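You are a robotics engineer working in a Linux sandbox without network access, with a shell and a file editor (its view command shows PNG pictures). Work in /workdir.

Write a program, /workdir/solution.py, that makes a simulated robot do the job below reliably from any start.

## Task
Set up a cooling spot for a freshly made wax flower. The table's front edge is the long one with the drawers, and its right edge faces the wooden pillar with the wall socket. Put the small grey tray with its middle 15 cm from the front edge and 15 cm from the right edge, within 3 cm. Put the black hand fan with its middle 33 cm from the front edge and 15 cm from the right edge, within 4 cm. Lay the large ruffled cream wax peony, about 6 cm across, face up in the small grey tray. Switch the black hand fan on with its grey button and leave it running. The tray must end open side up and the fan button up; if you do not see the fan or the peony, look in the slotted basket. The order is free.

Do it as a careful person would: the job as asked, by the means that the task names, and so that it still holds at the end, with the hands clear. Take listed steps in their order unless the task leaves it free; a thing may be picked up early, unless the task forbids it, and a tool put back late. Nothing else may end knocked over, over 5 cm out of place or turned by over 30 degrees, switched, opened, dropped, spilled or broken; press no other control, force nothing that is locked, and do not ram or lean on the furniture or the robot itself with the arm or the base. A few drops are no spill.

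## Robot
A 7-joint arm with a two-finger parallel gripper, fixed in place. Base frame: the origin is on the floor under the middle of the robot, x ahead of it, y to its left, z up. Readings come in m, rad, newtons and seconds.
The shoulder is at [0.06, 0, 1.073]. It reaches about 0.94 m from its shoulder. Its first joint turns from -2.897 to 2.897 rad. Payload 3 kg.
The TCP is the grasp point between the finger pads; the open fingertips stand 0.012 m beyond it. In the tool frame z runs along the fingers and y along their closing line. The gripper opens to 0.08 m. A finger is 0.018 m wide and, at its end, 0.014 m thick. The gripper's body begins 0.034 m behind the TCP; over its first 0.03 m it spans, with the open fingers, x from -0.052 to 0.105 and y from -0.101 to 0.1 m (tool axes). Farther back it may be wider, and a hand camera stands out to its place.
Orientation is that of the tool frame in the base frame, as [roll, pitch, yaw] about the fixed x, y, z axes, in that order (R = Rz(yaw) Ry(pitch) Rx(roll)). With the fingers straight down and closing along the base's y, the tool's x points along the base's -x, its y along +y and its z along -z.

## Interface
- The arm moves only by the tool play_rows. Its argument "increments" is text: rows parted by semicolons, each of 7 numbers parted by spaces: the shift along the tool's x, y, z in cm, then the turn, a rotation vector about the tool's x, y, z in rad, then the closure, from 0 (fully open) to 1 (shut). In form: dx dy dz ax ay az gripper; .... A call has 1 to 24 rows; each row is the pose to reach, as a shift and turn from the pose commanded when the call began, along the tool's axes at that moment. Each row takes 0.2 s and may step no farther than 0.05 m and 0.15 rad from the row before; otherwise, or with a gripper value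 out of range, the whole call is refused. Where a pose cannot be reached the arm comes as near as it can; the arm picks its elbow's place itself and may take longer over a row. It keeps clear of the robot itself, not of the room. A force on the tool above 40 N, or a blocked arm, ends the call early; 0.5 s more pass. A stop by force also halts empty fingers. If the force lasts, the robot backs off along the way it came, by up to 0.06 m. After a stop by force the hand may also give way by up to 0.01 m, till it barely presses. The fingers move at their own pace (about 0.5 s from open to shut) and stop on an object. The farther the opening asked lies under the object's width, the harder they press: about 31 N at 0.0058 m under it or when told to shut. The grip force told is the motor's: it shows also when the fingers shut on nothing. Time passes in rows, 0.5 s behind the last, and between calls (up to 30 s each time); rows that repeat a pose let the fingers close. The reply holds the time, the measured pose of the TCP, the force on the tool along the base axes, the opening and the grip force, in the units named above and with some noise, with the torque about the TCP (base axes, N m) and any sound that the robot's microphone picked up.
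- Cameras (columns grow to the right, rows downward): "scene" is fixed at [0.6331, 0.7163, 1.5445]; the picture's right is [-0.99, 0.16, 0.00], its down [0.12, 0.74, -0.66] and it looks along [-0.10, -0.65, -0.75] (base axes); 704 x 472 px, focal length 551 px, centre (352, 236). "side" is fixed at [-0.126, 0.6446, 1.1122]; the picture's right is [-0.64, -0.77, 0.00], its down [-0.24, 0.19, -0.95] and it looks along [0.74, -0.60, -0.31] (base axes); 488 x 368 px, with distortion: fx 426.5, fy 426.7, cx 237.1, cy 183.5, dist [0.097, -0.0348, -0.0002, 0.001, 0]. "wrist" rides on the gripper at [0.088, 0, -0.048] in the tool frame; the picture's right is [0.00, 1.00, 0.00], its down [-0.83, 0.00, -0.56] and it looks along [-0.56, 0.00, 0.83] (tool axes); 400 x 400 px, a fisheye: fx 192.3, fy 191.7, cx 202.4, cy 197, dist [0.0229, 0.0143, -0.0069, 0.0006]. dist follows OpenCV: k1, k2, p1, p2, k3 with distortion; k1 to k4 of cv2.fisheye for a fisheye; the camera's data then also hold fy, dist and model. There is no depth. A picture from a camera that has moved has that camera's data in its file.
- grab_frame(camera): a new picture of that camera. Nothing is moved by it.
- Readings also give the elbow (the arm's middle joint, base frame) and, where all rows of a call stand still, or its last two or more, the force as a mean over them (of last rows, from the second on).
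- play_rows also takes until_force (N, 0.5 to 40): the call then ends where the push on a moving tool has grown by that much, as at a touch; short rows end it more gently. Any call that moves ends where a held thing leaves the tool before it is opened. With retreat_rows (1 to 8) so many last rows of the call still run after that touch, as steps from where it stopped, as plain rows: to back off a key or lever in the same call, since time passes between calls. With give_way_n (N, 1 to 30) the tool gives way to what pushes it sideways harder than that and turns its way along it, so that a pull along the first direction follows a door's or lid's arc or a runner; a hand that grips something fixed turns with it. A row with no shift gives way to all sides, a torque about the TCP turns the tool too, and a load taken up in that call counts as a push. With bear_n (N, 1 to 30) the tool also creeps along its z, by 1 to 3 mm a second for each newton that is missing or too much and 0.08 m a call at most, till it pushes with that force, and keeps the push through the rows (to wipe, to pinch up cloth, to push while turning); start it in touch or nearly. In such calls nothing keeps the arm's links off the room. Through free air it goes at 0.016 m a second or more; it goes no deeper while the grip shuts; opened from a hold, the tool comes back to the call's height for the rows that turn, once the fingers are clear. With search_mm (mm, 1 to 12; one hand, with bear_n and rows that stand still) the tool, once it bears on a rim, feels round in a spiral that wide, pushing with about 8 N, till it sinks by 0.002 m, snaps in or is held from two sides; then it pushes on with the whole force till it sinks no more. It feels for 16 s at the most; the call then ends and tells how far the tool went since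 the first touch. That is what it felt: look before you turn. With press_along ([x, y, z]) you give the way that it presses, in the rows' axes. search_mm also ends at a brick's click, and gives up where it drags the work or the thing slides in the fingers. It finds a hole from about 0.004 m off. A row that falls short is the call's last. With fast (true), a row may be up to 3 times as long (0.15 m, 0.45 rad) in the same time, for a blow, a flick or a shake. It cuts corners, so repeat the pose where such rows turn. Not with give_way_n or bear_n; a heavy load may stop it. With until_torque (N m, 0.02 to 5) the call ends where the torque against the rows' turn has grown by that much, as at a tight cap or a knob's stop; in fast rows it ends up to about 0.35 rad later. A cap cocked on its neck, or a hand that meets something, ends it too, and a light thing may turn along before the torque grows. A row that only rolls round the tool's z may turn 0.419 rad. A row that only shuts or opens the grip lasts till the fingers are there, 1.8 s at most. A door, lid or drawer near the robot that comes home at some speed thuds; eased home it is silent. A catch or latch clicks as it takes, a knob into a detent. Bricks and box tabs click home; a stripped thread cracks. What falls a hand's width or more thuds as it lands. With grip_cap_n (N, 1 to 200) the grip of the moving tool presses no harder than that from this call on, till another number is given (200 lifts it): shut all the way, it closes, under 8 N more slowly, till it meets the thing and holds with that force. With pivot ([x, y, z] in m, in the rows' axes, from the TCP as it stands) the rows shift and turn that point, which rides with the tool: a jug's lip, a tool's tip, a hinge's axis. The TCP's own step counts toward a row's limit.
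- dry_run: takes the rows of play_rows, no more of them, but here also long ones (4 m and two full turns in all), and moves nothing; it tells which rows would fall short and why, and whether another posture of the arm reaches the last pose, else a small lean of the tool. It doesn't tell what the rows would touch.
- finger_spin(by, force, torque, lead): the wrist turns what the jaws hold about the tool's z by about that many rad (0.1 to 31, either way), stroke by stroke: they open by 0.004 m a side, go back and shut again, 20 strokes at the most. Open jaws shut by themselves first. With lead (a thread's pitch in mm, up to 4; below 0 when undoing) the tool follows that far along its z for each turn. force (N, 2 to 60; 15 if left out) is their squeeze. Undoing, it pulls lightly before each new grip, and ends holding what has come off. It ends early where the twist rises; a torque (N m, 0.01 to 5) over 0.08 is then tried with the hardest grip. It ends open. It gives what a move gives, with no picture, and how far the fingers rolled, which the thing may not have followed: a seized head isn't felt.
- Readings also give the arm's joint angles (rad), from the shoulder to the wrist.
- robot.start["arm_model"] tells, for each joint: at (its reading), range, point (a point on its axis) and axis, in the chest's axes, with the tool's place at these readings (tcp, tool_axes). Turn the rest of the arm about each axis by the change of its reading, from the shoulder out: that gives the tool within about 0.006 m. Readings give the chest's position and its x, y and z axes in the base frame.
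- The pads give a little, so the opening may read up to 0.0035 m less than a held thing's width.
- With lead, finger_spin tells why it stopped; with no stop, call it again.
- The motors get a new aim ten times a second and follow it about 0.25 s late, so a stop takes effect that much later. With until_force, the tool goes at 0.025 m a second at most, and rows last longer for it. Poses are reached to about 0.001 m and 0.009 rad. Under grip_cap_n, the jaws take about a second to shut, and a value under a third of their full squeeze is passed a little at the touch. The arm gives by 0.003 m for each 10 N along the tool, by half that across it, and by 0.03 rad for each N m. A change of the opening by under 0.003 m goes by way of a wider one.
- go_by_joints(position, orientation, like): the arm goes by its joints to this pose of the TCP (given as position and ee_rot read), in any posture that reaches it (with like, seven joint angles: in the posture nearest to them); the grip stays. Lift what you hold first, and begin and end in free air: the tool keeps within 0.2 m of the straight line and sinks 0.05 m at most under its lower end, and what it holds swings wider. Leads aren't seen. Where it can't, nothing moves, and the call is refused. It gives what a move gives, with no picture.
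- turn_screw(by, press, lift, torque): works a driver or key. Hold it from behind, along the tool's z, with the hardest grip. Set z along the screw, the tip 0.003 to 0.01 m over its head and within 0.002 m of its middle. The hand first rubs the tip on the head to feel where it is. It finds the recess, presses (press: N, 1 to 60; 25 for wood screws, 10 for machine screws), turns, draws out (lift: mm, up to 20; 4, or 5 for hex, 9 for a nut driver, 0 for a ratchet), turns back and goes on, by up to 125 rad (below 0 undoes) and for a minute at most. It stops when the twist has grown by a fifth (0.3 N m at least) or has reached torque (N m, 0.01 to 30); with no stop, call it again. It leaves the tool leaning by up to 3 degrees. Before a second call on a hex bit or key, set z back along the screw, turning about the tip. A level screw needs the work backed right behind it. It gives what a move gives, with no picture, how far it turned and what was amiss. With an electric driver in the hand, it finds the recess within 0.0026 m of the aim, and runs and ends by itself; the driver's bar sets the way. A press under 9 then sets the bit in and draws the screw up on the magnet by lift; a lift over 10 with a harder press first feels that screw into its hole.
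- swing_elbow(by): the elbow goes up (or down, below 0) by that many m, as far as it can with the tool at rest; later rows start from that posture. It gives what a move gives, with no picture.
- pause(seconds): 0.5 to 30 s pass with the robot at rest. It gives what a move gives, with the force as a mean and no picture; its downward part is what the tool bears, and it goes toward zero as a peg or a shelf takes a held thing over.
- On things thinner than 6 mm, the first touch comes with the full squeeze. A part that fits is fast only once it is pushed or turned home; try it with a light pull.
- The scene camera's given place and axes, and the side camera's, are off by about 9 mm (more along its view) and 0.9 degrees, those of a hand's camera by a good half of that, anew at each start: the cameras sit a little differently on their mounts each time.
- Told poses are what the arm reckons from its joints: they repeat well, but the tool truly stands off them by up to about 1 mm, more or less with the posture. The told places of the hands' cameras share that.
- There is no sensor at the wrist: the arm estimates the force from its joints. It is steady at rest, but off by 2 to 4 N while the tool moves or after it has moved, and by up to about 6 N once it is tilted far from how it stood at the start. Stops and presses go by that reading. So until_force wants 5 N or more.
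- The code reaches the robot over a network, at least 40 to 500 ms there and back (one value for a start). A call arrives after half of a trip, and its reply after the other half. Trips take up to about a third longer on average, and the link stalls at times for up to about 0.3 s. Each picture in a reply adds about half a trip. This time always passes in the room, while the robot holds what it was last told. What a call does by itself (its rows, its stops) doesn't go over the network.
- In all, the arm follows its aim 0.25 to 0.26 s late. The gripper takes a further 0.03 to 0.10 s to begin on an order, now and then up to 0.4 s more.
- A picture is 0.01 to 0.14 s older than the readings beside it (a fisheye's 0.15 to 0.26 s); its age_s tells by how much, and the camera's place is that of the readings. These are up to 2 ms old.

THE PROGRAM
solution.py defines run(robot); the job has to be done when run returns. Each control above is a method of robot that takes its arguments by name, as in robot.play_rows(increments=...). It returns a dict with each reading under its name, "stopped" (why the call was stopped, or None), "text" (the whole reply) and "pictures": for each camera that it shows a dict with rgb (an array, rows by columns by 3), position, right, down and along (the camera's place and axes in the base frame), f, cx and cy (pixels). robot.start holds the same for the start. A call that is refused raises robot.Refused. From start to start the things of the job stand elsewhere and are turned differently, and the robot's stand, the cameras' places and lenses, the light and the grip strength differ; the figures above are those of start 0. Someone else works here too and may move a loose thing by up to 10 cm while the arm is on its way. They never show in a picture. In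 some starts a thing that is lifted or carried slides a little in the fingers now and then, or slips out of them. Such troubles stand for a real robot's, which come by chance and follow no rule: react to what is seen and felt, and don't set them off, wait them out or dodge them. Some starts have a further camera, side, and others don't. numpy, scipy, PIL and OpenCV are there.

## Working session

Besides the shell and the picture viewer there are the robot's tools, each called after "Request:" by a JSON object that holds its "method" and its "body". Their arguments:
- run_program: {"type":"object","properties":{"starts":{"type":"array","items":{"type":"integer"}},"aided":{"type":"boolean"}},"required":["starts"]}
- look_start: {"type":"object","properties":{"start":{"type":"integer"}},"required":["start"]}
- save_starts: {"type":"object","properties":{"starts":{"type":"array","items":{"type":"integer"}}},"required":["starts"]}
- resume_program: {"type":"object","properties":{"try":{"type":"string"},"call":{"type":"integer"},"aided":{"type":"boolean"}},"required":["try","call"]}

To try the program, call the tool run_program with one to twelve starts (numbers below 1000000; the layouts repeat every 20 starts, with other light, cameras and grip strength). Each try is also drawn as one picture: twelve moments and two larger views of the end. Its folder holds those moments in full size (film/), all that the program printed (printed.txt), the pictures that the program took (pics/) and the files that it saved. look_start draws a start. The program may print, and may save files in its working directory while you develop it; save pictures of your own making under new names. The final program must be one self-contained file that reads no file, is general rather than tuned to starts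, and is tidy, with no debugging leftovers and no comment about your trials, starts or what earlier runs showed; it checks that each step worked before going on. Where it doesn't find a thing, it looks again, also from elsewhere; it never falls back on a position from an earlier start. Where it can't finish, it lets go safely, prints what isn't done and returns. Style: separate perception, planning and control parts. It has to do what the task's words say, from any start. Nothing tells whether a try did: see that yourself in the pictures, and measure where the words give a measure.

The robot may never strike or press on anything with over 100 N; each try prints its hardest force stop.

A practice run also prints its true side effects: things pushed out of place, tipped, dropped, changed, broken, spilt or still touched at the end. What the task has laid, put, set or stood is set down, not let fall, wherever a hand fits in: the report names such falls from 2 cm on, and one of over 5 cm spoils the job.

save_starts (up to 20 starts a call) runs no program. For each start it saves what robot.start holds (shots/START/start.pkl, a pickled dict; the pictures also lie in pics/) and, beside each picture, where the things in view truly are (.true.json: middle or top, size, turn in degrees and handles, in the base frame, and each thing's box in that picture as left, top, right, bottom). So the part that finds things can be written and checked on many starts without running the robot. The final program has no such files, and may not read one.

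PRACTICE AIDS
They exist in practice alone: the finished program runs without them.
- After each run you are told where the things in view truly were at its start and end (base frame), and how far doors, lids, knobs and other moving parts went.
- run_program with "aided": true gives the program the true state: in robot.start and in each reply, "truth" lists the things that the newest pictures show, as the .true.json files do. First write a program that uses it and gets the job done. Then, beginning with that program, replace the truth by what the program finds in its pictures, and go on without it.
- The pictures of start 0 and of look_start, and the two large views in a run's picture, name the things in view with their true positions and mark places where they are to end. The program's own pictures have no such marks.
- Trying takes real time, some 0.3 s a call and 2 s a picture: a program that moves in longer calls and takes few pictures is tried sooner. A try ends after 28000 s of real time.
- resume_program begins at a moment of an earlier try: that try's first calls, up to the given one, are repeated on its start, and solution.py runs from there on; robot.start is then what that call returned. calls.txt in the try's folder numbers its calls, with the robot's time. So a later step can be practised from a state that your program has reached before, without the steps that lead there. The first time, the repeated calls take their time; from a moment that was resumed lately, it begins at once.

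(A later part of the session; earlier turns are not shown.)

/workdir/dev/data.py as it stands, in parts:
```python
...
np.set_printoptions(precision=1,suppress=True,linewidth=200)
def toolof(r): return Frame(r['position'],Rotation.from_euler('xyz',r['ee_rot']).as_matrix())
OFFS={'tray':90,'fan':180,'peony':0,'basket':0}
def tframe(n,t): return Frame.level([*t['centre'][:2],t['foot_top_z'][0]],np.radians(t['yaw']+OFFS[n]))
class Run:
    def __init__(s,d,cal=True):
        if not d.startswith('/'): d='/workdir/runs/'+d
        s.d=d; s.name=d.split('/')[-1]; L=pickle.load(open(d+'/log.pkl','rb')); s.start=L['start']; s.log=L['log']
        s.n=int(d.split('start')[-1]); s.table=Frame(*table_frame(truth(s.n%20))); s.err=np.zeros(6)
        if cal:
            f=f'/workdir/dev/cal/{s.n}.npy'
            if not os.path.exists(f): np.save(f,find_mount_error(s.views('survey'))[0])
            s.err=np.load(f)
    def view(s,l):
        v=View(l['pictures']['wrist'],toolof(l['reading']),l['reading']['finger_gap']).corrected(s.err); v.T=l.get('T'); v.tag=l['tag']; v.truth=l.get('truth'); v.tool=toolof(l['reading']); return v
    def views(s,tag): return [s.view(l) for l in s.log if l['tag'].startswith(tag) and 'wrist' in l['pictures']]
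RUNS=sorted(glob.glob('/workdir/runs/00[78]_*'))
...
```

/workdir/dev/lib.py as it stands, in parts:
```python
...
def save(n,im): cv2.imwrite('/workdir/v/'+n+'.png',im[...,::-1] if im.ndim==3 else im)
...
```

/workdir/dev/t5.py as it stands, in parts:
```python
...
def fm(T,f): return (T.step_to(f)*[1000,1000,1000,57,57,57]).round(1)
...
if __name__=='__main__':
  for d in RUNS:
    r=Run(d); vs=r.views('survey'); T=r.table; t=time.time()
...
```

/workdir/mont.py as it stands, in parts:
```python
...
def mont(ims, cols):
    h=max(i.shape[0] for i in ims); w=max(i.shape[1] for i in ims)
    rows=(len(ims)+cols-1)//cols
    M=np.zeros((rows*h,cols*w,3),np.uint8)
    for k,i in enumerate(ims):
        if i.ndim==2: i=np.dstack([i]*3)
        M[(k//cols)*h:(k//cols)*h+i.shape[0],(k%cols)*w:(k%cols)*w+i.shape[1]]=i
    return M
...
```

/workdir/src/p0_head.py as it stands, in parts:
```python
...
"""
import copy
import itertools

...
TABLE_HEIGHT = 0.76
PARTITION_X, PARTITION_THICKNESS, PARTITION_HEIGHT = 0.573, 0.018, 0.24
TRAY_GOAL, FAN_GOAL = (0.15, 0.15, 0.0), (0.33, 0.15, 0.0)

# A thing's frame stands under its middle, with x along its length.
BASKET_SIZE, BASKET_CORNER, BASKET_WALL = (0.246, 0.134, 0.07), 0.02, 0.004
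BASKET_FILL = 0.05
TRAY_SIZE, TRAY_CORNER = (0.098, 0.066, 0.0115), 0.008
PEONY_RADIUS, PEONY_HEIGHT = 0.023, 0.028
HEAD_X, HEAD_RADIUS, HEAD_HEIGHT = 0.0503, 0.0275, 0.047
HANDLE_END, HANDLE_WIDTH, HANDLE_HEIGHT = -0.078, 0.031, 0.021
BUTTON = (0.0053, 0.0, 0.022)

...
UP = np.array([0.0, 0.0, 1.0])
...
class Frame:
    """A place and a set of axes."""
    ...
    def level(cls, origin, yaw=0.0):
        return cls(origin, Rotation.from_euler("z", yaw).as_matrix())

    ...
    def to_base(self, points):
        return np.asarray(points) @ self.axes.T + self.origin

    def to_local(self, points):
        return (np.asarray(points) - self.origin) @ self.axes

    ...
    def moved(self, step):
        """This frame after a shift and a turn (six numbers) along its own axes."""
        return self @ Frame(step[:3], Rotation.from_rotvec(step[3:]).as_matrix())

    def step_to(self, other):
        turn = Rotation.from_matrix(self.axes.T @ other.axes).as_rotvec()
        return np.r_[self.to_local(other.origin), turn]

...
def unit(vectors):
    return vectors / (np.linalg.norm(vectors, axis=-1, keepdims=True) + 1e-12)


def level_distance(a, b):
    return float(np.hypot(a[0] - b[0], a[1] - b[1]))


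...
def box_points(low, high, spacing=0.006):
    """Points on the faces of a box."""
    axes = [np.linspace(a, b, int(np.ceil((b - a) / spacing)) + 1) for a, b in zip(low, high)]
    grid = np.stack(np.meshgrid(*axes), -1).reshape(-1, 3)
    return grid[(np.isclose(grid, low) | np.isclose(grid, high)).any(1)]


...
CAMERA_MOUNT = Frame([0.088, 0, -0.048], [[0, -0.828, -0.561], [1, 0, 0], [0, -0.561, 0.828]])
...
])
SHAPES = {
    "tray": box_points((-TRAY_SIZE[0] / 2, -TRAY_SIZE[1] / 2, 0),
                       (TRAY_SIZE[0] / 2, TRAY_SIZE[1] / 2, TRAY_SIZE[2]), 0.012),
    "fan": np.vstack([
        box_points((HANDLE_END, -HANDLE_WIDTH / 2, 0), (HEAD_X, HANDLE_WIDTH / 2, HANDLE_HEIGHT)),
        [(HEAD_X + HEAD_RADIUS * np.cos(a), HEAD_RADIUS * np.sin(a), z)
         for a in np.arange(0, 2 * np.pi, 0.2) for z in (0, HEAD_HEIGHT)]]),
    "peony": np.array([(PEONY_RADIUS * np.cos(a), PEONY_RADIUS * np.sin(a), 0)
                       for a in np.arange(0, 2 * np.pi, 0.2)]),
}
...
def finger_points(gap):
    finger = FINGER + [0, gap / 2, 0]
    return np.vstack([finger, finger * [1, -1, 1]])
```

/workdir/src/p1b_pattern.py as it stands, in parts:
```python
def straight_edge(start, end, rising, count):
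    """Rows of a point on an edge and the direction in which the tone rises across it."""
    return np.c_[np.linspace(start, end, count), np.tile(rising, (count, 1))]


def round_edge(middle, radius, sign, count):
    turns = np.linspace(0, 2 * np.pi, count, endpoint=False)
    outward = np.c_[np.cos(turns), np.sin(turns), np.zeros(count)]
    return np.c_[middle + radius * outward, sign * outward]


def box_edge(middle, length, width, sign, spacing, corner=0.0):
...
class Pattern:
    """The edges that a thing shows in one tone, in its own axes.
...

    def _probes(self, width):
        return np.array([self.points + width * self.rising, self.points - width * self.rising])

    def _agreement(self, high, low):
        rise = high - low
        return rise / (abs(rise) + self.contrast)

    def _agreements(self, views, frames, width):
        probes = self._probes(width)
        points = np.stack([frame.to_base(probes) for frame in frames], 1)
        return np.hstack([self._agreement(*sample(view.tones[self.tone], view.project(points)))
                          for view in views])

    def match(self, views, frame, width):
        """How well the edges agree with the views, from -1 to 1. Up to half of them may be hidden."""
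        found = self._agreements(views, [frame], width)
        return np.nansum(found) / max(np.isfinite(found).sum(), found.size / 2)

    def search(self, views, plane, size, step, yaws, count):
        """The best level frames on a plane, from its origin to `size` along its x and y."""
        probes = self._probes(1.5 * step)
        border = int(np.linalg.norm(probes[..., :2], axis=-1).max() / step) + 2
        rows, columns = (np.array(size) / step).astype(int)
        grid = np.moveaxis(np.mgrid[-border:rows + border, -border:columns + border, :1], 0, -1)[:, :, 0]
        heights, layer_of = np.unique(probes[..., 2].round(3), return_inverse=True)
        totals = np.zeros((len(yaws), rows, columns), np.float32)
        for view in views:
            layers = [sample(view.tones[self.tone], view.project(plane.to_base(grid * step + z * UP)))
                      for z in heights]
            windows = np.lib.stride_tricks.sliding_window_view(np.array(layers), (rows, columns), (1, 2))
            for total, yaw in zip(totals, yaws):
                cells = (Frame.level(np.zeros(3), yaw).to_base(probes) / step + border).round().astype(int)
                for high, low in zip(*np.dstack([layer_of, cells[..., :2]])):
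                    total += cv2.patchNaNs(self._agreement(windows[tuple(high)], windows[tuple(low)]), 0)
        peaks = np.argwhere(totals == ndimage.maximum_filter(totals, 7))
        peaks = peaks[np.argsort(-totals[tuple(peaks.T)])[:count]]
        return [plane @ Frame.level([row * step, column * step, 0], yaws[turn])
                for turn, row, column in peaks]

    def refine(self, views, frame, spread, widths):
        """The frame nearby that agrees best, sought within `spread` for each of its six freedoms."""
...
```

```bash
cd /workdir/dev && sed -i "s/for d in RUNS:/for d in RUNS[2:]:/" t5.py && python3 t5.py
```

```text
008_start10 peony [0.29, 0.21, 0.14] [-0.3  0.9 -0.1] [0.8 1.  1.5] 0.34 [1.7 0.9 1.5] 0.33 0.5
    fan [0.32, 0.29, 0.27] [ 42.7  14.2 -17. ] [-0.6 -0.6 -2.1 -0.8  1.4 -0.3] 0.38 0.19 0.17 1.0
008_start2 peony [0.28, 0.21, 0.16] [-2.   0.4  0.3] [-0.   0.9  2.5] 0.34 [-0.3  1.1  2.5] 0.34 0.5
    fan [0.34, 0.29, 0.28] [ 41.9  16.7 -16.1] [-1.2  0.   5.  -1.3  6.9 -0.5] 0.39 0.07 0.09 1.0
008_start3 peony [0.27, 0.19, 0.16] [-0.6  0.1  2.3] [1.2 0.5 2. ] 0.34 [1.3 0.4 2. ] 0.32 0.5
    fan [0.34, 0.33, 0.32] [ 88.9 -27.1 -47.1] [ 0.4 -2.2 -1.7 -2.6  2.9 -0.9] 0.38 0.17 0.12 1.0
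008_start4 peony [0.27, 0.15, 0.13] [-1.1  0.2  2.5] [1.1 0.1 1.8] 0.35 [ 2.2 -0.1  1.8] 0.32 0.5
    fan [0.33, 0.29, 0.26] [ 41.9  14.1 -13. ] [-1.6 -1.4  4.  -1.4  7.1 -1. ] 0.36 0.09 0.04 1.1
008_start5 peony [0.28, 0.2, 0.16] [-2.6  2.7  1. ] [0.  2.3 1. ] 0.35 [1.2 2.7 1. ] 0.31 0.5
    fan [0.34, 0.34, 0.3] [ 44.3  16.2 -16.8] [ 0.7  0.3 -2.9 -1.9  1.9 -0.5] 0.38 0.19 0.15 1.0
008_start6 peony [0.29, 0.2, 0.16] [-1.5 -1.   2.4] [-0.  -0.9  3.7] 0.34 [ 0.8 -1.2  3.7] 0.33 0.5
    fan [0.34, 0.29, 0.28] [ 40.8  14.8 -15.3] [-2.3 -1.9 -0.8 -2.9  0.9 -0.9] 0.38 0.22 0.23 1.0
008_start7 peony [0.28, 0.21, 0.15] [-1.9 -0.   1.8] [-0.3  0.3  2.4] 0.34 [-0.7  1.5  2.4] 0.33 0.6
    fan [0.34, 0.33, 0.3] [ 90.3 -25.7 -50.5] [-0.5 -0.3 -1.7 -1.4  3.3 -0.8] 0.4 0.16 0.11 1.1
008_start8 peony [0.27, 0.2, 0.15] [-1.5  2.   2.4] [1.2 0.8 1. ] 0.34 [3.9 1.9 1. ] 0.31 0.5
    fan [0.33, 0.3, 0.27] [ 43.2  14.1 -16.2] [-0.4 -1.4 -1.7 -1.3  3.7 -0.6] 0.39 0.16 0.3 1.1
```

```bash
cd /workdir/dev && cat > t6.py <<'E'
from t5 import *
FACE=Pattern("not navy",0.5,
   box_edge((-0.0256,0,0.0213),0.0903,0.0204,-1,0.004,0.002),
   round_edge(H+0.047*UP,0.0112,-1,23),round_edge(H+0.047*UP,0.0228,1,41))
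for d in RUNS[2:]:
    r=Run(d); vs=r.views('survey'); T=r.table; t=time.time()
    for lv in (r.views('look fan')[:2],r.views('look fan')[:2]+vs[-1:],r.views('look fan')[-2:]):
        tr=tframe('fan',lv[0].T['fan'])
        g=FACE.refine(lv,tr.moved(np.array([0.002,0.002,0.005,0.05,0.05,0.05])),(0.003,0.003,0.005,0.08,0.08,0.08),(0.003,0.001))
        g2=FACE.refine(lv,g,(0.001,0.001,0.002,0.04,0.04,0.02),(0.0015,0.001))
        print(r.n,fm(tr,g),fm(tr,g2),[round(float(FACE.match(lv,x,0.001)),3) for x in (tr,g,g2)],round(FACE.match(r.views('hover fan')[:1],g2,0.002),2),round(time.time()-t,1))
E
python3 t6.py
```

```text
10 [-0.1  0.2 -0.6  0.4  0.4 -0. ] [-0.1  0.2 -0.5  0.4  0.5 -0. ] [0.541, 0.546, 0.546] 0.43 0.6
10 [-0.1  0.2 -0.3  0.5  0.3 -0.1] [-0.   0.2 -0.4  0.4  0.3 -0.1] [0.512, 0.516, 0.516] 0.45 0.8
10 [ 0.   0.  -0.4  0.4  0.3 -0.2] [ 0.   0.1 -0.5  0.6  0.3 -0.1] [0.525, 0.531, 0.531] 0.0 1.0
2 [-0.2  0.8 -0.4  0.3  0.8 -0. ] [-0.2  0.9 -0.4  0.4  0.7 -0. ] [0.518, 0.562, 0.562] 0.41 0.7
2 [-0.1  0.9 -0.2  0.2  0.3 -0.1] [-0.1  1.  -0.1  0.4  0.4 -0.1] [0.488, 0.535, 0.535] 0.45 0.8
2 [-0.5  1.5  0.3  0.7  0.2 -0.2] [-0.5  1.6  0.3  0.8  0.2 -0.2] [0.444, 0.563, 0.563] 0.0 1.0
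3 [ 0.3 -0.7 -0.5  0.1  0.3 -0.1] [ 0.4 -0.6 -0.5  0.3  0.3 -0. ] [0.492, 0.536, 0.536] 0.43 0.6
3 [ 0.5 -0.3 -0.7  0.5  0.1 -0.1] [ 0.4 -0.3 -0.7  0.6  0.2 -0.1] [0.476, 0.5, 0.5] 0.45 0.8
3 [ 0.9 -0.4 -0.1  0.4  0.1 -0.2] [ 0.8 -0.3 -0.2  0.5  0.1 -0.2] [0.477, 0.536, 0.536] 0.0 1.0
4 [ 0.2 -0.4  1.1  0.5  0.2 -0.1] [ 0.2 -0.4  1.1  0.4  0.3 -0.1] [0.455, 0.498, 0.498] 0.41 0.8
4 [ 0.2 -0.5  0.9  0.1  0.1 -0.3] [ 0.2 -0.4  0.9  0.2  0.1 -0.3] [0.424, 0.458, 0.458] 0.43 1.0
4 [-0.  -0.5 -0.4  0.5  0.4 -0.6] [ 0.  -0.4 -0.4  0.6  0.4 -0.6] [0.446, 0.487, 0.487] 0.0 1.2
5 [ 1.   1.6 -1.6  0.3  0.2  0.2] [ 1.   1.8 -1.6  0.7  0.2  0.3] [0.323, 0.54, 0.54] 0.41 0.6
5 [ 1.3  1.7 -1.1  0.4 -0.1  0.1] [ 1.2  1.8 -1.   0.7 -0.1  0.2] [0.286, 0.503, 0.503] 0.38 0.8
5 [-0.   2.2 -1.5  0.6  0.  -0.1] [-0.   2.3 -1.5  0.7  0.  -0. ] [0.244, 0.53, 0.53] 0.0 0.9
6 [-1.9 -0.1  0.3  0.5  0.5 -0. ] [-1.9 -0.2  0.4  0.3  0.5 -0.1] [0.443, 0.559, 0.559] 0.42 0.6
6 [-1.8  0.   0.3  0.5  0.3 -0.1] [-1.8  0.   0.3  0.5  0.3 -0.1] [0.431, 0.528, 0.528] 0.44 0.8
6 [-2.1 -1.1 -0.2  0.3  0.6 -0.2] [-2.1 -1.  -0.2  0.5  0.6 -0.2] [0.353, 0.547, 0.547] 0.0 0.9
7 [-0.8  0.9 -0.4  0.6  0.4 -0. ] [-0.8  0.8 -0.5  0.5  0.4 -0. ] [0.512, 0.557, 0.558] 0.4 0.6
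7 [-0.6  1.1 -0.5  0.7  0.2 -0.1] [-0.5  1.1 -0.5  0.7  0.2 -0.1] [0.457, 0.521, 0.521] 0.42 0.8
7 [-1.   1.7 -0.4  0.7  0.3  0. ] [-1.   1.8 -0.3  0.8  0.2  0.1] [0.349, 0.549, 0.549] 0.0 1.0
8 [ 0.1 -0.3 -0.2  0.5  0.3  0.1] [ 0.1 -0.2 -0.2  0.6  0.3  0.1] [0.534, 0.558, 0.558] 0.6 0.8
8 [ 0.2 -0.1 -0.2  0.7  0.1  0. ] [ 0.2 -0.1 -0.3  0.6  0.1  0. ] [0.514, 0.53, 0.53] 0.6 1.0
8 [ 0.9 -0.2 -0.4  0.6  0.6  0.2] [ 0.9 -0.3 -0.4  0.4  0.6  0.2] [0.479, 0.545, 0.545] 0.0 1.2
```

```bash
cd /workdir && cat > src/p1a_view.py <<'E'
# ======================================================================================
# Perception
# ======================================================================================

class View:
    """A picture and the camera that took it. `hand` lists the parts that hide the room, as points."""

    def __init__(self, picture, hand=()):
        axes = np.transpose([picture["right"], picture["down"], picture["along"]])
        self.told = self.frame = Frame(picture["position"], Rotation.from_matrix(axes).as_matrix())
        self.focal = np.array([picture["f"], picture.get("fy", picture["f"])])
        self.centre = np.array([picture["cx"], picture["cy"]])
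        self.fisheye = picture.get("model") == "fisheye"
        bends = list(picture.get("dist", [0.0] * 5))
        self.bends = [1.0] + (bends if self.fisheye else bends[:2] + bends[4:])
        self.rgb = np.ascontiguousarray(picture["rgb"], np.uint8)
        self.valid = self._unhidden(hand)
        self.tones = self._tones()

    def _unhidden(self, hand):
        """1 where the picture shows the room: inside the lens's circle and clear of the hand."""
        valid = np.ones(self.rgb.shape[:2], np.uint8)
        if hand:
            rays = self.rays(np.dstack(np.indices(valid.shape)[::-1]))
            across, _, along = np.moveaxis(rays @ CAMERA_MOUNT.axes.T, -1, 0)
            valid[(rays[..., 2] < 0.44) | (along < -0.25 * across)] = 0
        for part in hand:
            cv2.fillConvexPoly(valid, self.outline(part), 0)
        return cv2.erode(valid, np.ones((13, 13), np.uint8))

    def _tones(self):
        """Logarithmic maps, free of the colour cast and zero for plain white; NaN where hidden."""
        logs = np.log(cv2.GaussianBlur(self.rgb.astype(np.float32), (0, 0), 0.7) + 8)
        shown = logs[(self.valid > 0) & (self.rgb.max(2) < 250)]
        light = shown.mean(1)
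        logs -= np.median(shown[light >= np.percentile(light, 70)], 0)
        detail = abs(logs - cv2.GaussianBlur(logs, (0, 0), 1.5)).mean(2)
        maps = np.dstack([logs, cv2.dilate(detail, np.ones((3, 3), np.uint8))])
        maps[self.valid == 0] = np.nan
        red, green, blue, detail = cv2.split(maps)
        return {"light": green, "blue": blue, "detail": detail,
                "not navy": np.maximum(red, blue - 0.4),
                "cream": np.clip(green - blue - 3 * np.maximum(red - green - 0.08, 0), 0, 0.25)}

    def project(self, points):
        seen = self.frame.to_local(points)
        aside = np.hypot(seen[..., 0], seen[..., 1]) + 1e-9
        if self.fisheye:
            spread = np.minimum(np.arctan2(aside, seen[..., 2]), 1.6)
        else:
            spread = np.minimum(aside / np.maximum(seen[..., 2], 1e-6), 1.2)
        spread = spread * np.polynomial.polynomial.polyval(spread ** 2, self.bends)
        return seen[..., :2] * (spread / aside)[..., None] * self.focal + self.centre

    def rays(self, pixels):
        """The directions, in the camera's axes, in which these pixels look."""
        offset = (np.asarray(pixels, float) - self.centre) / self.focal
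        bent = spread = np.linalg.norm(offset, axis=-1, keepdims=True)
        for _ in range(6):
            spread = bent / np.polynomial.polynomial.polyval(spread ** 2, self.bends)
        angle = spread if self.fisheye else np.arctan(spread)
        return np.concatenate([unit(offset) * np.sin(angle), np.cos(angle)], -1)

    def outline(self, points):
        return cv2.convexHull(self.project(points).round().astype(np.int32))

    def tone_at(self, tone, points):
        """The tone that shows at these points of the room, NaN where they are out of sight."""
        pixels = self.project(points).reshape(-1, 2).astype(np.float32)
        block = np.pad(pixels, ((0, -len(pixels) % 1024), (0, 0))).reshape(-1, 1024, 2)
        values = cv2.remap(self.tones[tone], block, None, cv2.INTER_LINEAR, borderValue=np.nan)
        return values.ravel()[:len(pixels)].reshape(np.shape(points)[:-1])


class Calibration:
    """Finds how the hand's camera sits off its told place: the rays to matched features must meet."""

    ENOUGH_VIEWS = 24

    def __init__(self):
        self.error = np.zeros(6)
        self.features, self.pairs = [], []

    def learn(self, views):
        if len(self.features) < self.ENOUGH_VIEWS:
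            for view in views:
                self._match(view)
            for tolerance in (8, 3, 1):
                self.error = least_squares(self._misses, self.error, loss="cauchy",
                                           f_scale=tolerance, x_scale=0.005).x

    def correct(self, views):
        for view in views:
            view.frame = view.told.moved(self.error)

    def _match(self, view):
        grey = cv2.cvtColor(view.rgb, cv2.COLOR_RGB2GRAY)
        sift = cv2.SIFT_create(1200, contrastThreshold=0.015, enable_precise_upscale=True)
        keys, looks = sift.detectAndCompute(grey, view.valid)
        if len(keys) < 3:
            return
        rays = view.rays([key.pt for key in keys])
        for other, other_rays, other_looks in self.features:
            if np.linalg.norm(other.origin - view.told.origin) > 0.02:
                matches = [best for best, second in cv2.BFMatcher().knnMatch(looks, other_looks, 2)
                           if best.distance < 0.75 * second.distance]
                self.pairs.append((view.told, rays[[match.queryIdx for match in matches]],
                                   other, other_rays[[match.trainIdx for match in matches]]))
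        self.features.append((view.told, rays, looks))

    def _misses(self, error):
        offset = Frame.level(np.zeros(3)).moved(error)
        found = [error / np.repeat([0.004, 0.008], 3)]
        for first, rays_a, second, rays_b in self.pairs:
            first, second = first @ offset, second @ offset
            base = unit(second.origin - first.origin)
            plane_a = np.cross(base, rays_a @ first.axes.T)
            plane_b = np.cross(base, rays_b @ second.axes.T)
            weight = np.sqrt((plane_a ** 2 + plane_b ** 2).sum(1))
            found.append(np.cross(plane_a, plane_b) @ base / weight / 0.002)
        return np.concatenate(found)

E
python3 - <<'E'
s=open('src/p1b_pattern.py').read()
s=s.replace('''        return np.hstack([self._agreement(*sample(view.tones[self.tone], view.project(points)))
                          for view in views])''','''        return np.hstack([self._agreement(*view.tone_at(self.tone, points)) for view in views])''')
s=s.replace('''            layers = [sample(view.tones[self.tone], view.project(plane.to_base(grid * step + z * UP)))
                      for z in heights]''','''            layers = [view.tone_at(self.tone, plane.to_base(grid * step + z * UP)) for z in heights]''')
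s=s.replace("_agreements","agreements").replace("self._probes","self.probes").replace("def _probes","def probes")
s=s.replace("probes = self.probes(1.5 * step)","probes = self.probes(1.3 * step)")
open('src/p1b_pattern.py','w').write(s)
s=open('dev/data.py').read()
s=s.replace("v=View(l['pictures']['wrist'],toolof(l['reading']),l['reading']['finger_gap']).corrected(s.err);","v=wview(l['pictures']['wrist'],l['reading']); v.frame=v.told.moved(s.err);")
s=s.replace("class Run:","def wview(p,r): return View(p,np.split(toolof(r).to_base(finger_points(r['finger_gap'])),2))\nclass Run:")
s=s.replace("np.save(f,find_mount_error(s.views('survey'))[0])","c=Calibration(); c.learn(s.views('')[:24]); np.save(f,c.error)")
open('dev/data.py','w').write(s)
E
cat > src/p1c_find.py <<'E'

TABLE_EDGES = Pattern("blue", 0.04, straight_edge((0, 0.02, 0), (0, 1.0, 0), (1, 0, 0), 36),
                      straight_edge((0.02, 0, 0), (0.42, 0, 0), (0, 1, 0), 24))
PAST_THE_CORNER = Pattern("blue", 0.15, straight_edge((0, -0.2, 0), (0, -0.03, 0), (1, 0, 0), 12))


def table_quality(views, frames):
    """High where both edges show all along, have a white top inside them and end at the corner."""
    shown, overrun = [], []
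    for view, frame in zip(views, frames):
        inside = frame.to_base([TABLE_EDGES.probes(width)[0] for width in (0.015, 0.06, 0.1)])
        white = np.clip(2 + view.tone_at("blue", inside).min(0) / 0.3, 0, 1)
        shown.append(TABLE_EDGES.agreements([view], [frame], 0.005)[0] * white)
        overrun.append(PAST_THE_CORNER.match([view], frame, 0.008))
    stretches = [np.nansum(part) / max(np.isfinite(part).sum(), 8)
                 for part in np.split(np.array(shown), [12, 36], 1)]
    return (np.mean(stretches) + min(stretches) - max(0.0, np.mean(overrun))) / 2


def find_table(views):
    """The table's frame to a few centimetres, or None. The cameras' places may be a little off."""
    floor_plan, found = Frame.level([-0.6, -1.0, TABLE_HEIGHT]), []
    for guess in TABLE_EDGES.search(views, floor_plan, (1.7, 2.0), 0.015, np.radians(range(0, 360, 2)), 12):
        frames = [TABLE_EDGES.refine([view], guess, (0.015, 0.015, 0, 0, 0, 0.03), (0.015, 0.005))
                  for view in views]
        middle = guess.moved(np.median([guess.step_to(frame) for frame in frames], 0))
        found.append((table_quality(views, frames), middle))
    quality, table = max(found, key=lambda option: option[0])
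    return table if quality > 0.3 else None


def refine_table(views, table):
    return TABLE_EDGES.refine(views, table, (0.012, 0.012, 0, 0, 0, 0.02), (0.015, 0.002))


class Finder:
    """Finds one thing on the table by its pattern.

    The search goes by `step` through the given yaws and heights; the fit then frees what has a
    `spread`, ends with probes of the given `width` and has to reach the `least` match.
    """

    def __init__(self, pattern, step, yaws, heights, spread, width, least):
        self.pattern, self.step, self.yaws, self.heights = pattern, step, np.radians(yaws), heights
        self.spread, self.width, self.least = np.array(spread), width, least

    def _fit(self, views, frame, spread):
        frame = self.pattern.refine(views, frame, spread, (1.3 * self.step, self.width))
        return self.pattern.match(views, frame, 1.5 * self.width), frame

    def candidates(self, views, table):
        guesses = []
        for view, height in itertools.product(views, self.heights):
            plane = table @ Frame.level(height * UP)
            guesses += [(self.pattern.match([view], frame, 1.3 * self.step), view, frame)
                        for frame in self.pattern.search([view], plane, WORK_AREA, self.step, self.yaws, 2)]
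        guesses.sort(key=lambda guess: -guess[0])
        return [self._fit(views, self._fit([view], frame, self.spread)[1], self.spread)
                for _, view, frame in guesses[:5]]

    def find(self, views, table):
        """The thing's frame, or None."""
        match, frame = max(self.candidates(views, table), key=lambda fit: fit[0])
        return frame if match > self.least else None

    def confirms(self, view, frame):
        """Whether the thing still shows at this place."""
        match, now = self._fit([view], frame, self.spread * [1, 1, 0, 0, 0, 1])
        return match > 0.7 * self.least and level_distance(now.origin, frame.origin) < 0.006


HEAD_TOP = np.array([HEAD_X, 0, HEAD_HEIGHT])
FINDERS = {
    "basket": Finder(
        Pattern("light", 0.3, box_edge(0.071 * UP, 0.239, 0.127, 1, 0.012, BASKET_CORNER)),
        step=0.003, yaws=range(0, 180, 3), heights=[0], spread=(0.003, 0.003, 0, 0, 0, 0.03),
        width=0.001, least=0.4),
    "tray": Finder(
        Pattern("light", 0.15, box_edge(TRAY_SIZE[2] * UP, 0.091, 0.06, 1, 0.008, 0.005),
                box_edge(TRAY_FLOOR * UP, 0.08, 0.049, -1, 0.016, 0.005)),
        step=0.003, yaws=range(0, 180, 6), heights=[0], spread=(0.003, 0.003, 0, 0, 0, 0.05),
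        width=0.001, least=0.35),
    "fan": Finder(
        Pattern("not navy", 0.5, box_edge((-0.0256, 0, HANDLE_HEIGHT), 0.0903, 0.0204, -1, 0.005, 0.002),
                round_edge(HEAD_TOP, HUB_RADIUS, -1, 17), round_edge(HEAD_TOP, GRILLE_RADIUS, 1, 31)),
        step=0.0028, yaws=range(0, 360, 5), heights=[0, 0.025, 0.05, 0.07],
        spread=(0.003, 0.003, 0.008, 0.15, 0.12, 0.05), width=0.001, least=0.36),
    "peony": Finder(
        Pattern("cream", 0.3, round_edge(PEONY_HEIGHT / 2 * UP, 0.0215, -1, 32)),
        step=0.005, yaws=[0], heights=[0, 0.025, 0.05, 0.07], spread=(0.003, 0.003, 0.008, 0, 0, 0),
        width=0.004, least=0.22),
}


def find_clutter(views, table, things):
    """For each of the table's cells 1 where some other thing's edge shows, 0 if not, NaN if unseen."""
    cells = table.to_base(CELLS)
    detail = np.min([view.tone_at("detail", cells) for view in views], 0)
    marked = detail > 0.025
    for name, frame in things.items():
        shadows = np.ones_like(marked)
        for view in views:
            mask = cv2.fillConvexPoly(np.zeros_like(view.valid), view.outline(frame.to_base(SHAPES[name])), 1)
            shadows &= cv2.remap(mask, view.project(cells).astype(np.float32), None, cv2.INTER_NEAREST) > 0
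        marked &= ~ndimage.binary_dilation(shadows, iterations=3)
    patches, _ = ndimage.label(marked, np.ones((3, 3)))
    marked &= np.bincount(patches.ravel())[patches] > 25
    return np.where(np.isnan(detail), np.nan, marked)


E
python3 - <<'E'
s=open('src/p0_head.py').read()
s=s.replace("import copy\n","")
s=s.replace('''TRAY_GOAL, FAN_GOAL = (0.15, 0.15, 0.0), (0.33, 0.15, 0.0)
''','''TRAY_GOAL, FAN_GOAL = (0.15, 0.15, 0.0), (0.33, 0.15, 0.0)
WORK_AREA, CELL, CLUTTER_HEIGHT = (PARTITION_X, 0.65), 0.003, 0.04
CELLS = np.moveaxis(np.mgrid[:WORK_AREA[0]:CELL, :WORK_AREA[1]:CELL, :1], 0, -1)[:, :, 0]
''')
s=s.replace("TRAY_SIZE, TRAY_CORNER = (0.098, 0.066, 0.0115), 0.008","TRAY_SIZE, TRAY_CORNER, TRAY_WALL, TRAY_FLOOR = (0.098, 0.066, 0.0115), 0.008, 0.005, 0.003")
s=s.replace("BUTTON = (","HUB_RADIUS, GRILLE_RADIUS = 0.0112, 0.0228\nBUTTON = (")
s=s.replace('''SHAPES = {
    "tray": box_points((-TRAY_SIZE[0] / 2, -TRAY_SIZE[1] / 2, 0),
                       (TRAY_SIZE[0] / 2, TRAY_SIZE[1] / 2, TRAY_SIZE[2]), 0.012),''','''SHAPES = {
    "basket": box_points((-0.5, -0.5, 0), (0.5, 0.5, 1), 1) * BASKET_SIZE,
    "tray": box_points((-0.5, -0.5, 0), (0.5, 0.5, 1), 0.2) * TRAY_SIZE,''')
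s=s.replace('''np.array([(PEONY_RADIUS * np.cos(a), PEONY_RADIUS * np.sin(a), 0)
                       for a in np.arange(0, 2 * np.pi, 0.2)]),''','''np.array([(PEONY_RADIUS * np.cos(a), PEONY_RADIUS * np.sin(a), z)
                       for a in np.arange(0, 2 * np.pi, 0.2) for z in (0, PEONY_HEIGHT / 2)]),''')
open('src/p0_head.py','w').write(s)
E
cd dev; rm cal/*; cat > t7.py <<'E'
from data import *
def fm(T,f,n):
    d=T.step_to(f)
    if n in('tray','basket') and abs(d[5])>np.pi/2: d=T.step_to(f@Frame.level([0,0,0],np.pi))
    if n=='peony': d[3:]=0
    return ' '.join('%.1f'%x for x in d*[1000,1000,1000,57,57,57] if abs(x)>1e-6)
ims=[]
if __name__=='__main__':
  for d in RUNS[2:]:
    r=Run(d); T=r.table; B=T@Frame.level([0.501,0.152,0],np.pi/2)
    for n,vs in (('basket',r.views('look fan')[:2]),('tray',r.views('look tray')[:2]),('tray',r.views('look peony')[-2:]),('fan',r.views('look fan')[:2]),('fan',r.views('look fan')[2:4]),('peony',r.views('look peony')[:2]),('peony',r.views('look peony')[2:4])):
        t=time.time(); tr=tframe(n,vs[0].T[n]) if n!='basket' else B
        c=sorted(FINDERS[n].candidates(vs,T),key=lambda x:-x[0])
        print(r.n,n,[round(float(m),2) for m,_ in c],fm(tr,c[0][1],n),'|',round(time.time()-t,1))
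    vs=r.views('look tray')[:2]; th={n:tframe(n,vs[0].T[n]) for n in ('tray','fan','peony')}; th['basket']=B
    m=find_clutter(vs,T,th); im=cv2.remap(vs[0].rgb,vs[0].project(T.to_base(CELLS)).astype(np.float32),None,1); im[m==1]=(255,0,0); im[np.isnan(m)]//=3; ims.append(cv2.resize(im,None,fx=2,fy=2,interpolation=0))
  save('a',mont(ims,4))
E
python3 t7.py
```

```text
10 basket [0.64, 0.64, 0.45, 0.42] 0.6 0.1 -0.2 | 0.7
10 tray [0.6, 0.6, 0.31, 0.24] -0.0 0.3 -0.1 | 0.4
10 tray [0.61, 0.61, 0.31, 0.28] -0.3 0.6 0.0 | 0.4
10 fan [0.6, 0.6, 0.6, 0.6, 0.4] -0.1 0.3 0.2 -0.2 0.5 -0.0 | 4.0
10 fan [0.58, 0.58, 0.33, 0.32, 0.3] 0.3 -0.2 0.3 -0.1 0.4 -0.3 | 3.8
10 peony [0.34, 0.34, 0.34, 0.3, 0.29] -1.0 0.7 0.2 | 0.2
10 peony [0.4, 0.4, 0.4, 0.4, 0.4] -0.2 0.9 0.3 | 0.2
2 basket [0.62, 0.62, 0.62, 0.42] 0.6 0.9 -0.0 | 0.6
2 tray [0.61, 0.61, 0.29, 0.28] -1.1 0.1 -0.0 | 0.4
2 tray [0.63, 0.63, 0.29, 0.28] -0.7 -0.2 0.5 | 0.4
2 fan [0.61, 0.61, 0.61, 0.61, 0.4] -0.3 1.0 0.2 -0.3 0.9 0.0 | 3.9
2 fan [0.61, 0.61, 0.33, 0.28, 0.27] -0.4 1.9 0.5 0.0 0.3 -0.1 | 4.0
2 peony [0.34, 0.34, 0.3, 0.29, 0.29] -1.1 0.0 1.1 | 0.2
2 peony [0.4, 0.4, 0.4, 0.4, 0.4] -1.0 0.7 -1.5 | 0.2
3 basket [0.64, 0.64, 0.46, 0.42] 0.7 -1.0 -0.2 | 0.6
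3 tray [0.61, 0.61, 0.28, 0.27] 0.9 1.1 0.1 | 0.4
3 tray [0.62, 0.62, 0.32, 0.25] 1.0 1.6 -0.4 | 0.4
3 fan [0.59, 0.59, 0.59, 0.59, 0.35] -0.0 -0.7 -0.1 0.0 0.5 -0.0 | 3.9
3 fan [0.59, 0.59, 0.31, 0.27, 0.27] 0.2 -0.1 -0.0 0.3 0.2 -0.1 | 3.8
3 peony [0.34, 0.34, 0.34, 0.3, 0.3] 0.0 1.2 0.3 | 0.2
3 peony [0.4, 0.4, 0.4, 0.4, 0.4] -0.0 1.8 -0.3 | 0.2
4 basket [0.63, 0.62, 0.42, 0.34] 0.4 -0.9 -0.2 | 0.6
4 tray [0.6, 0.6, 0.28, 0.26] 1.3 0.7 0.3 | 0.4
4 tray [0.61, 0.61, 0.3, 0.25] 1.2 0.5 -0.3 | 0.4
4 fan [0.57, 0.57, 0.57, 0.57, 0.39] -0.3 -0.8 0.9 -0.1 0.4 -0.1 | 3.6
4 fan [0.56, 0.56, 0.56, 0.56, 0.4] -0.5 -0.9 0.3 -0.3 0.4 -0.0 | 3.5
4 peony [0.35, 0.35, 0.35, 0.35, 0.29] 0.6 1.0 -0.1 | 0.2
4 peony [0.4, 0.4, 0.4, 0.4, 0.4] -0.4 1.5 1.0 | 0.2
5 basket [0.64, 0.64, 0.46, 0.43] 2.9 0.9 0.0 | 0.6
5 tray [0.6, 0.6, 0.29, 0.25] -1.8 1.3 -0.2 | 0.4
5 tray [0.62, 0.62, 0.35, 0.29] -0.9 1.0 0.4 | 0.4
5 fan [0.6, 0.6, 0.6, 0.6, 0.39] 1.4 1.6 -1.1 -0.0 0.4 0.1 | 3.7
5 fan [0.59, 0.59, 0.29, 0.28, 0.27] -0.1 2.0 -0.8 0.1 -0.1 -0.2 | 3.8
5 peony [0.35, 0.35, 0.35, 0.35, 0.29] -2.6 0.9 -0.6 | 0.2
5 peony [0.4, 0.4, 0.4, 0.4, 0.4] -1.3 1.7 -1.5 | 0.2
6 basket [0.65, 0.65, 0.47, 0.42] -1.6 -0.0 -0.2 | 0.6
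6 tray [0.61, 0.61, 0.29, 0.28] 0.6 -1.3 0.0 | 0.4
6 tray [0.63, 0.63, 0.29, 0.27] 0.2 -1.4 0.0 | 0.4
6 fan [0.61, 0.61, 0.61, 0.61, 0.41] -2.2 -0.4 -0.0 -0.3 0.6 -0.1 | 3.6
6 fan [0.61, 0.61, 0.33, 0.28, 0.23] -2.2 -0.8 0.3 0.5 0.4 0.0 | 3.9
6 peony [0.34, 0.31, 0.31, 0.31, 0.31] 1.0 -0.6 1.4 | 0.2
6 peony [0.4, 0.4, 0.4, 0.4, 0.4] -0.8 -1.1 -0.5 | 0.2
7 basket [0.66, 0.66, 0.47, 0.41] 0.2 0.7 -0.1 | 0.6
7 tray [0.6, 0.6, 0.29, 0.26] -0.9 -0.5 0.2 | 0.4
7 tray [0.62, 0.62, 0.28, 0.24] -1.0 -0.2 0.3 | 0.4
7 fan [0.61, 0.61, 0.61, 0.61, 0.41] -0.8 0.8 -0.3 -0.2 0.6 0.0 | 3.9
7 fan [0.6, 0.6, 0.34, 0.32, 0.32] -0.8 1.5 -0.3 0.0 0.3 0.1 | 3.7
7 peony [0.34, 0.3, 0.29, 0.29, 0.29] -0.7 -0.4 0.5 | 0.2
7 peony [0.34, 0.34, 0.34, 0.34, 0.31] -0.5 -0.3 5.6 | 0.2
8 basket [0.66, 0.66, 0.48, 0.41] 0.7 -0.6 -0.0 | 0.6
8 tray [0.6, 0.6, 0.28, 0.26] 0.6 0.6 -0.0 | 0.4
8 tray [0.64, 0.63, 0.33, 0.3] -0.0 1.1 0.0 | 0.4
8 fan [0.61, 0.61, 0.61, 0.61, 0.36] -0.1 -0.4 -0.3 -0.2 0.5 0.1 | 3.7
8 fan [0.61, 0.61, 0.61, 0.61, 0.44] -0.4 -0.5 -0.2 -0.1 0.5 0.3 | 3.6
8 peony [0.34, 0.31, 0.31, 0.31, 0.31] -0.3 1.0 -1.1 | 0.2
8 peony [0.4, 0.4, 0.4, 0.4, 0.4] -0.2 0.8 -1.7 | 0.2
```

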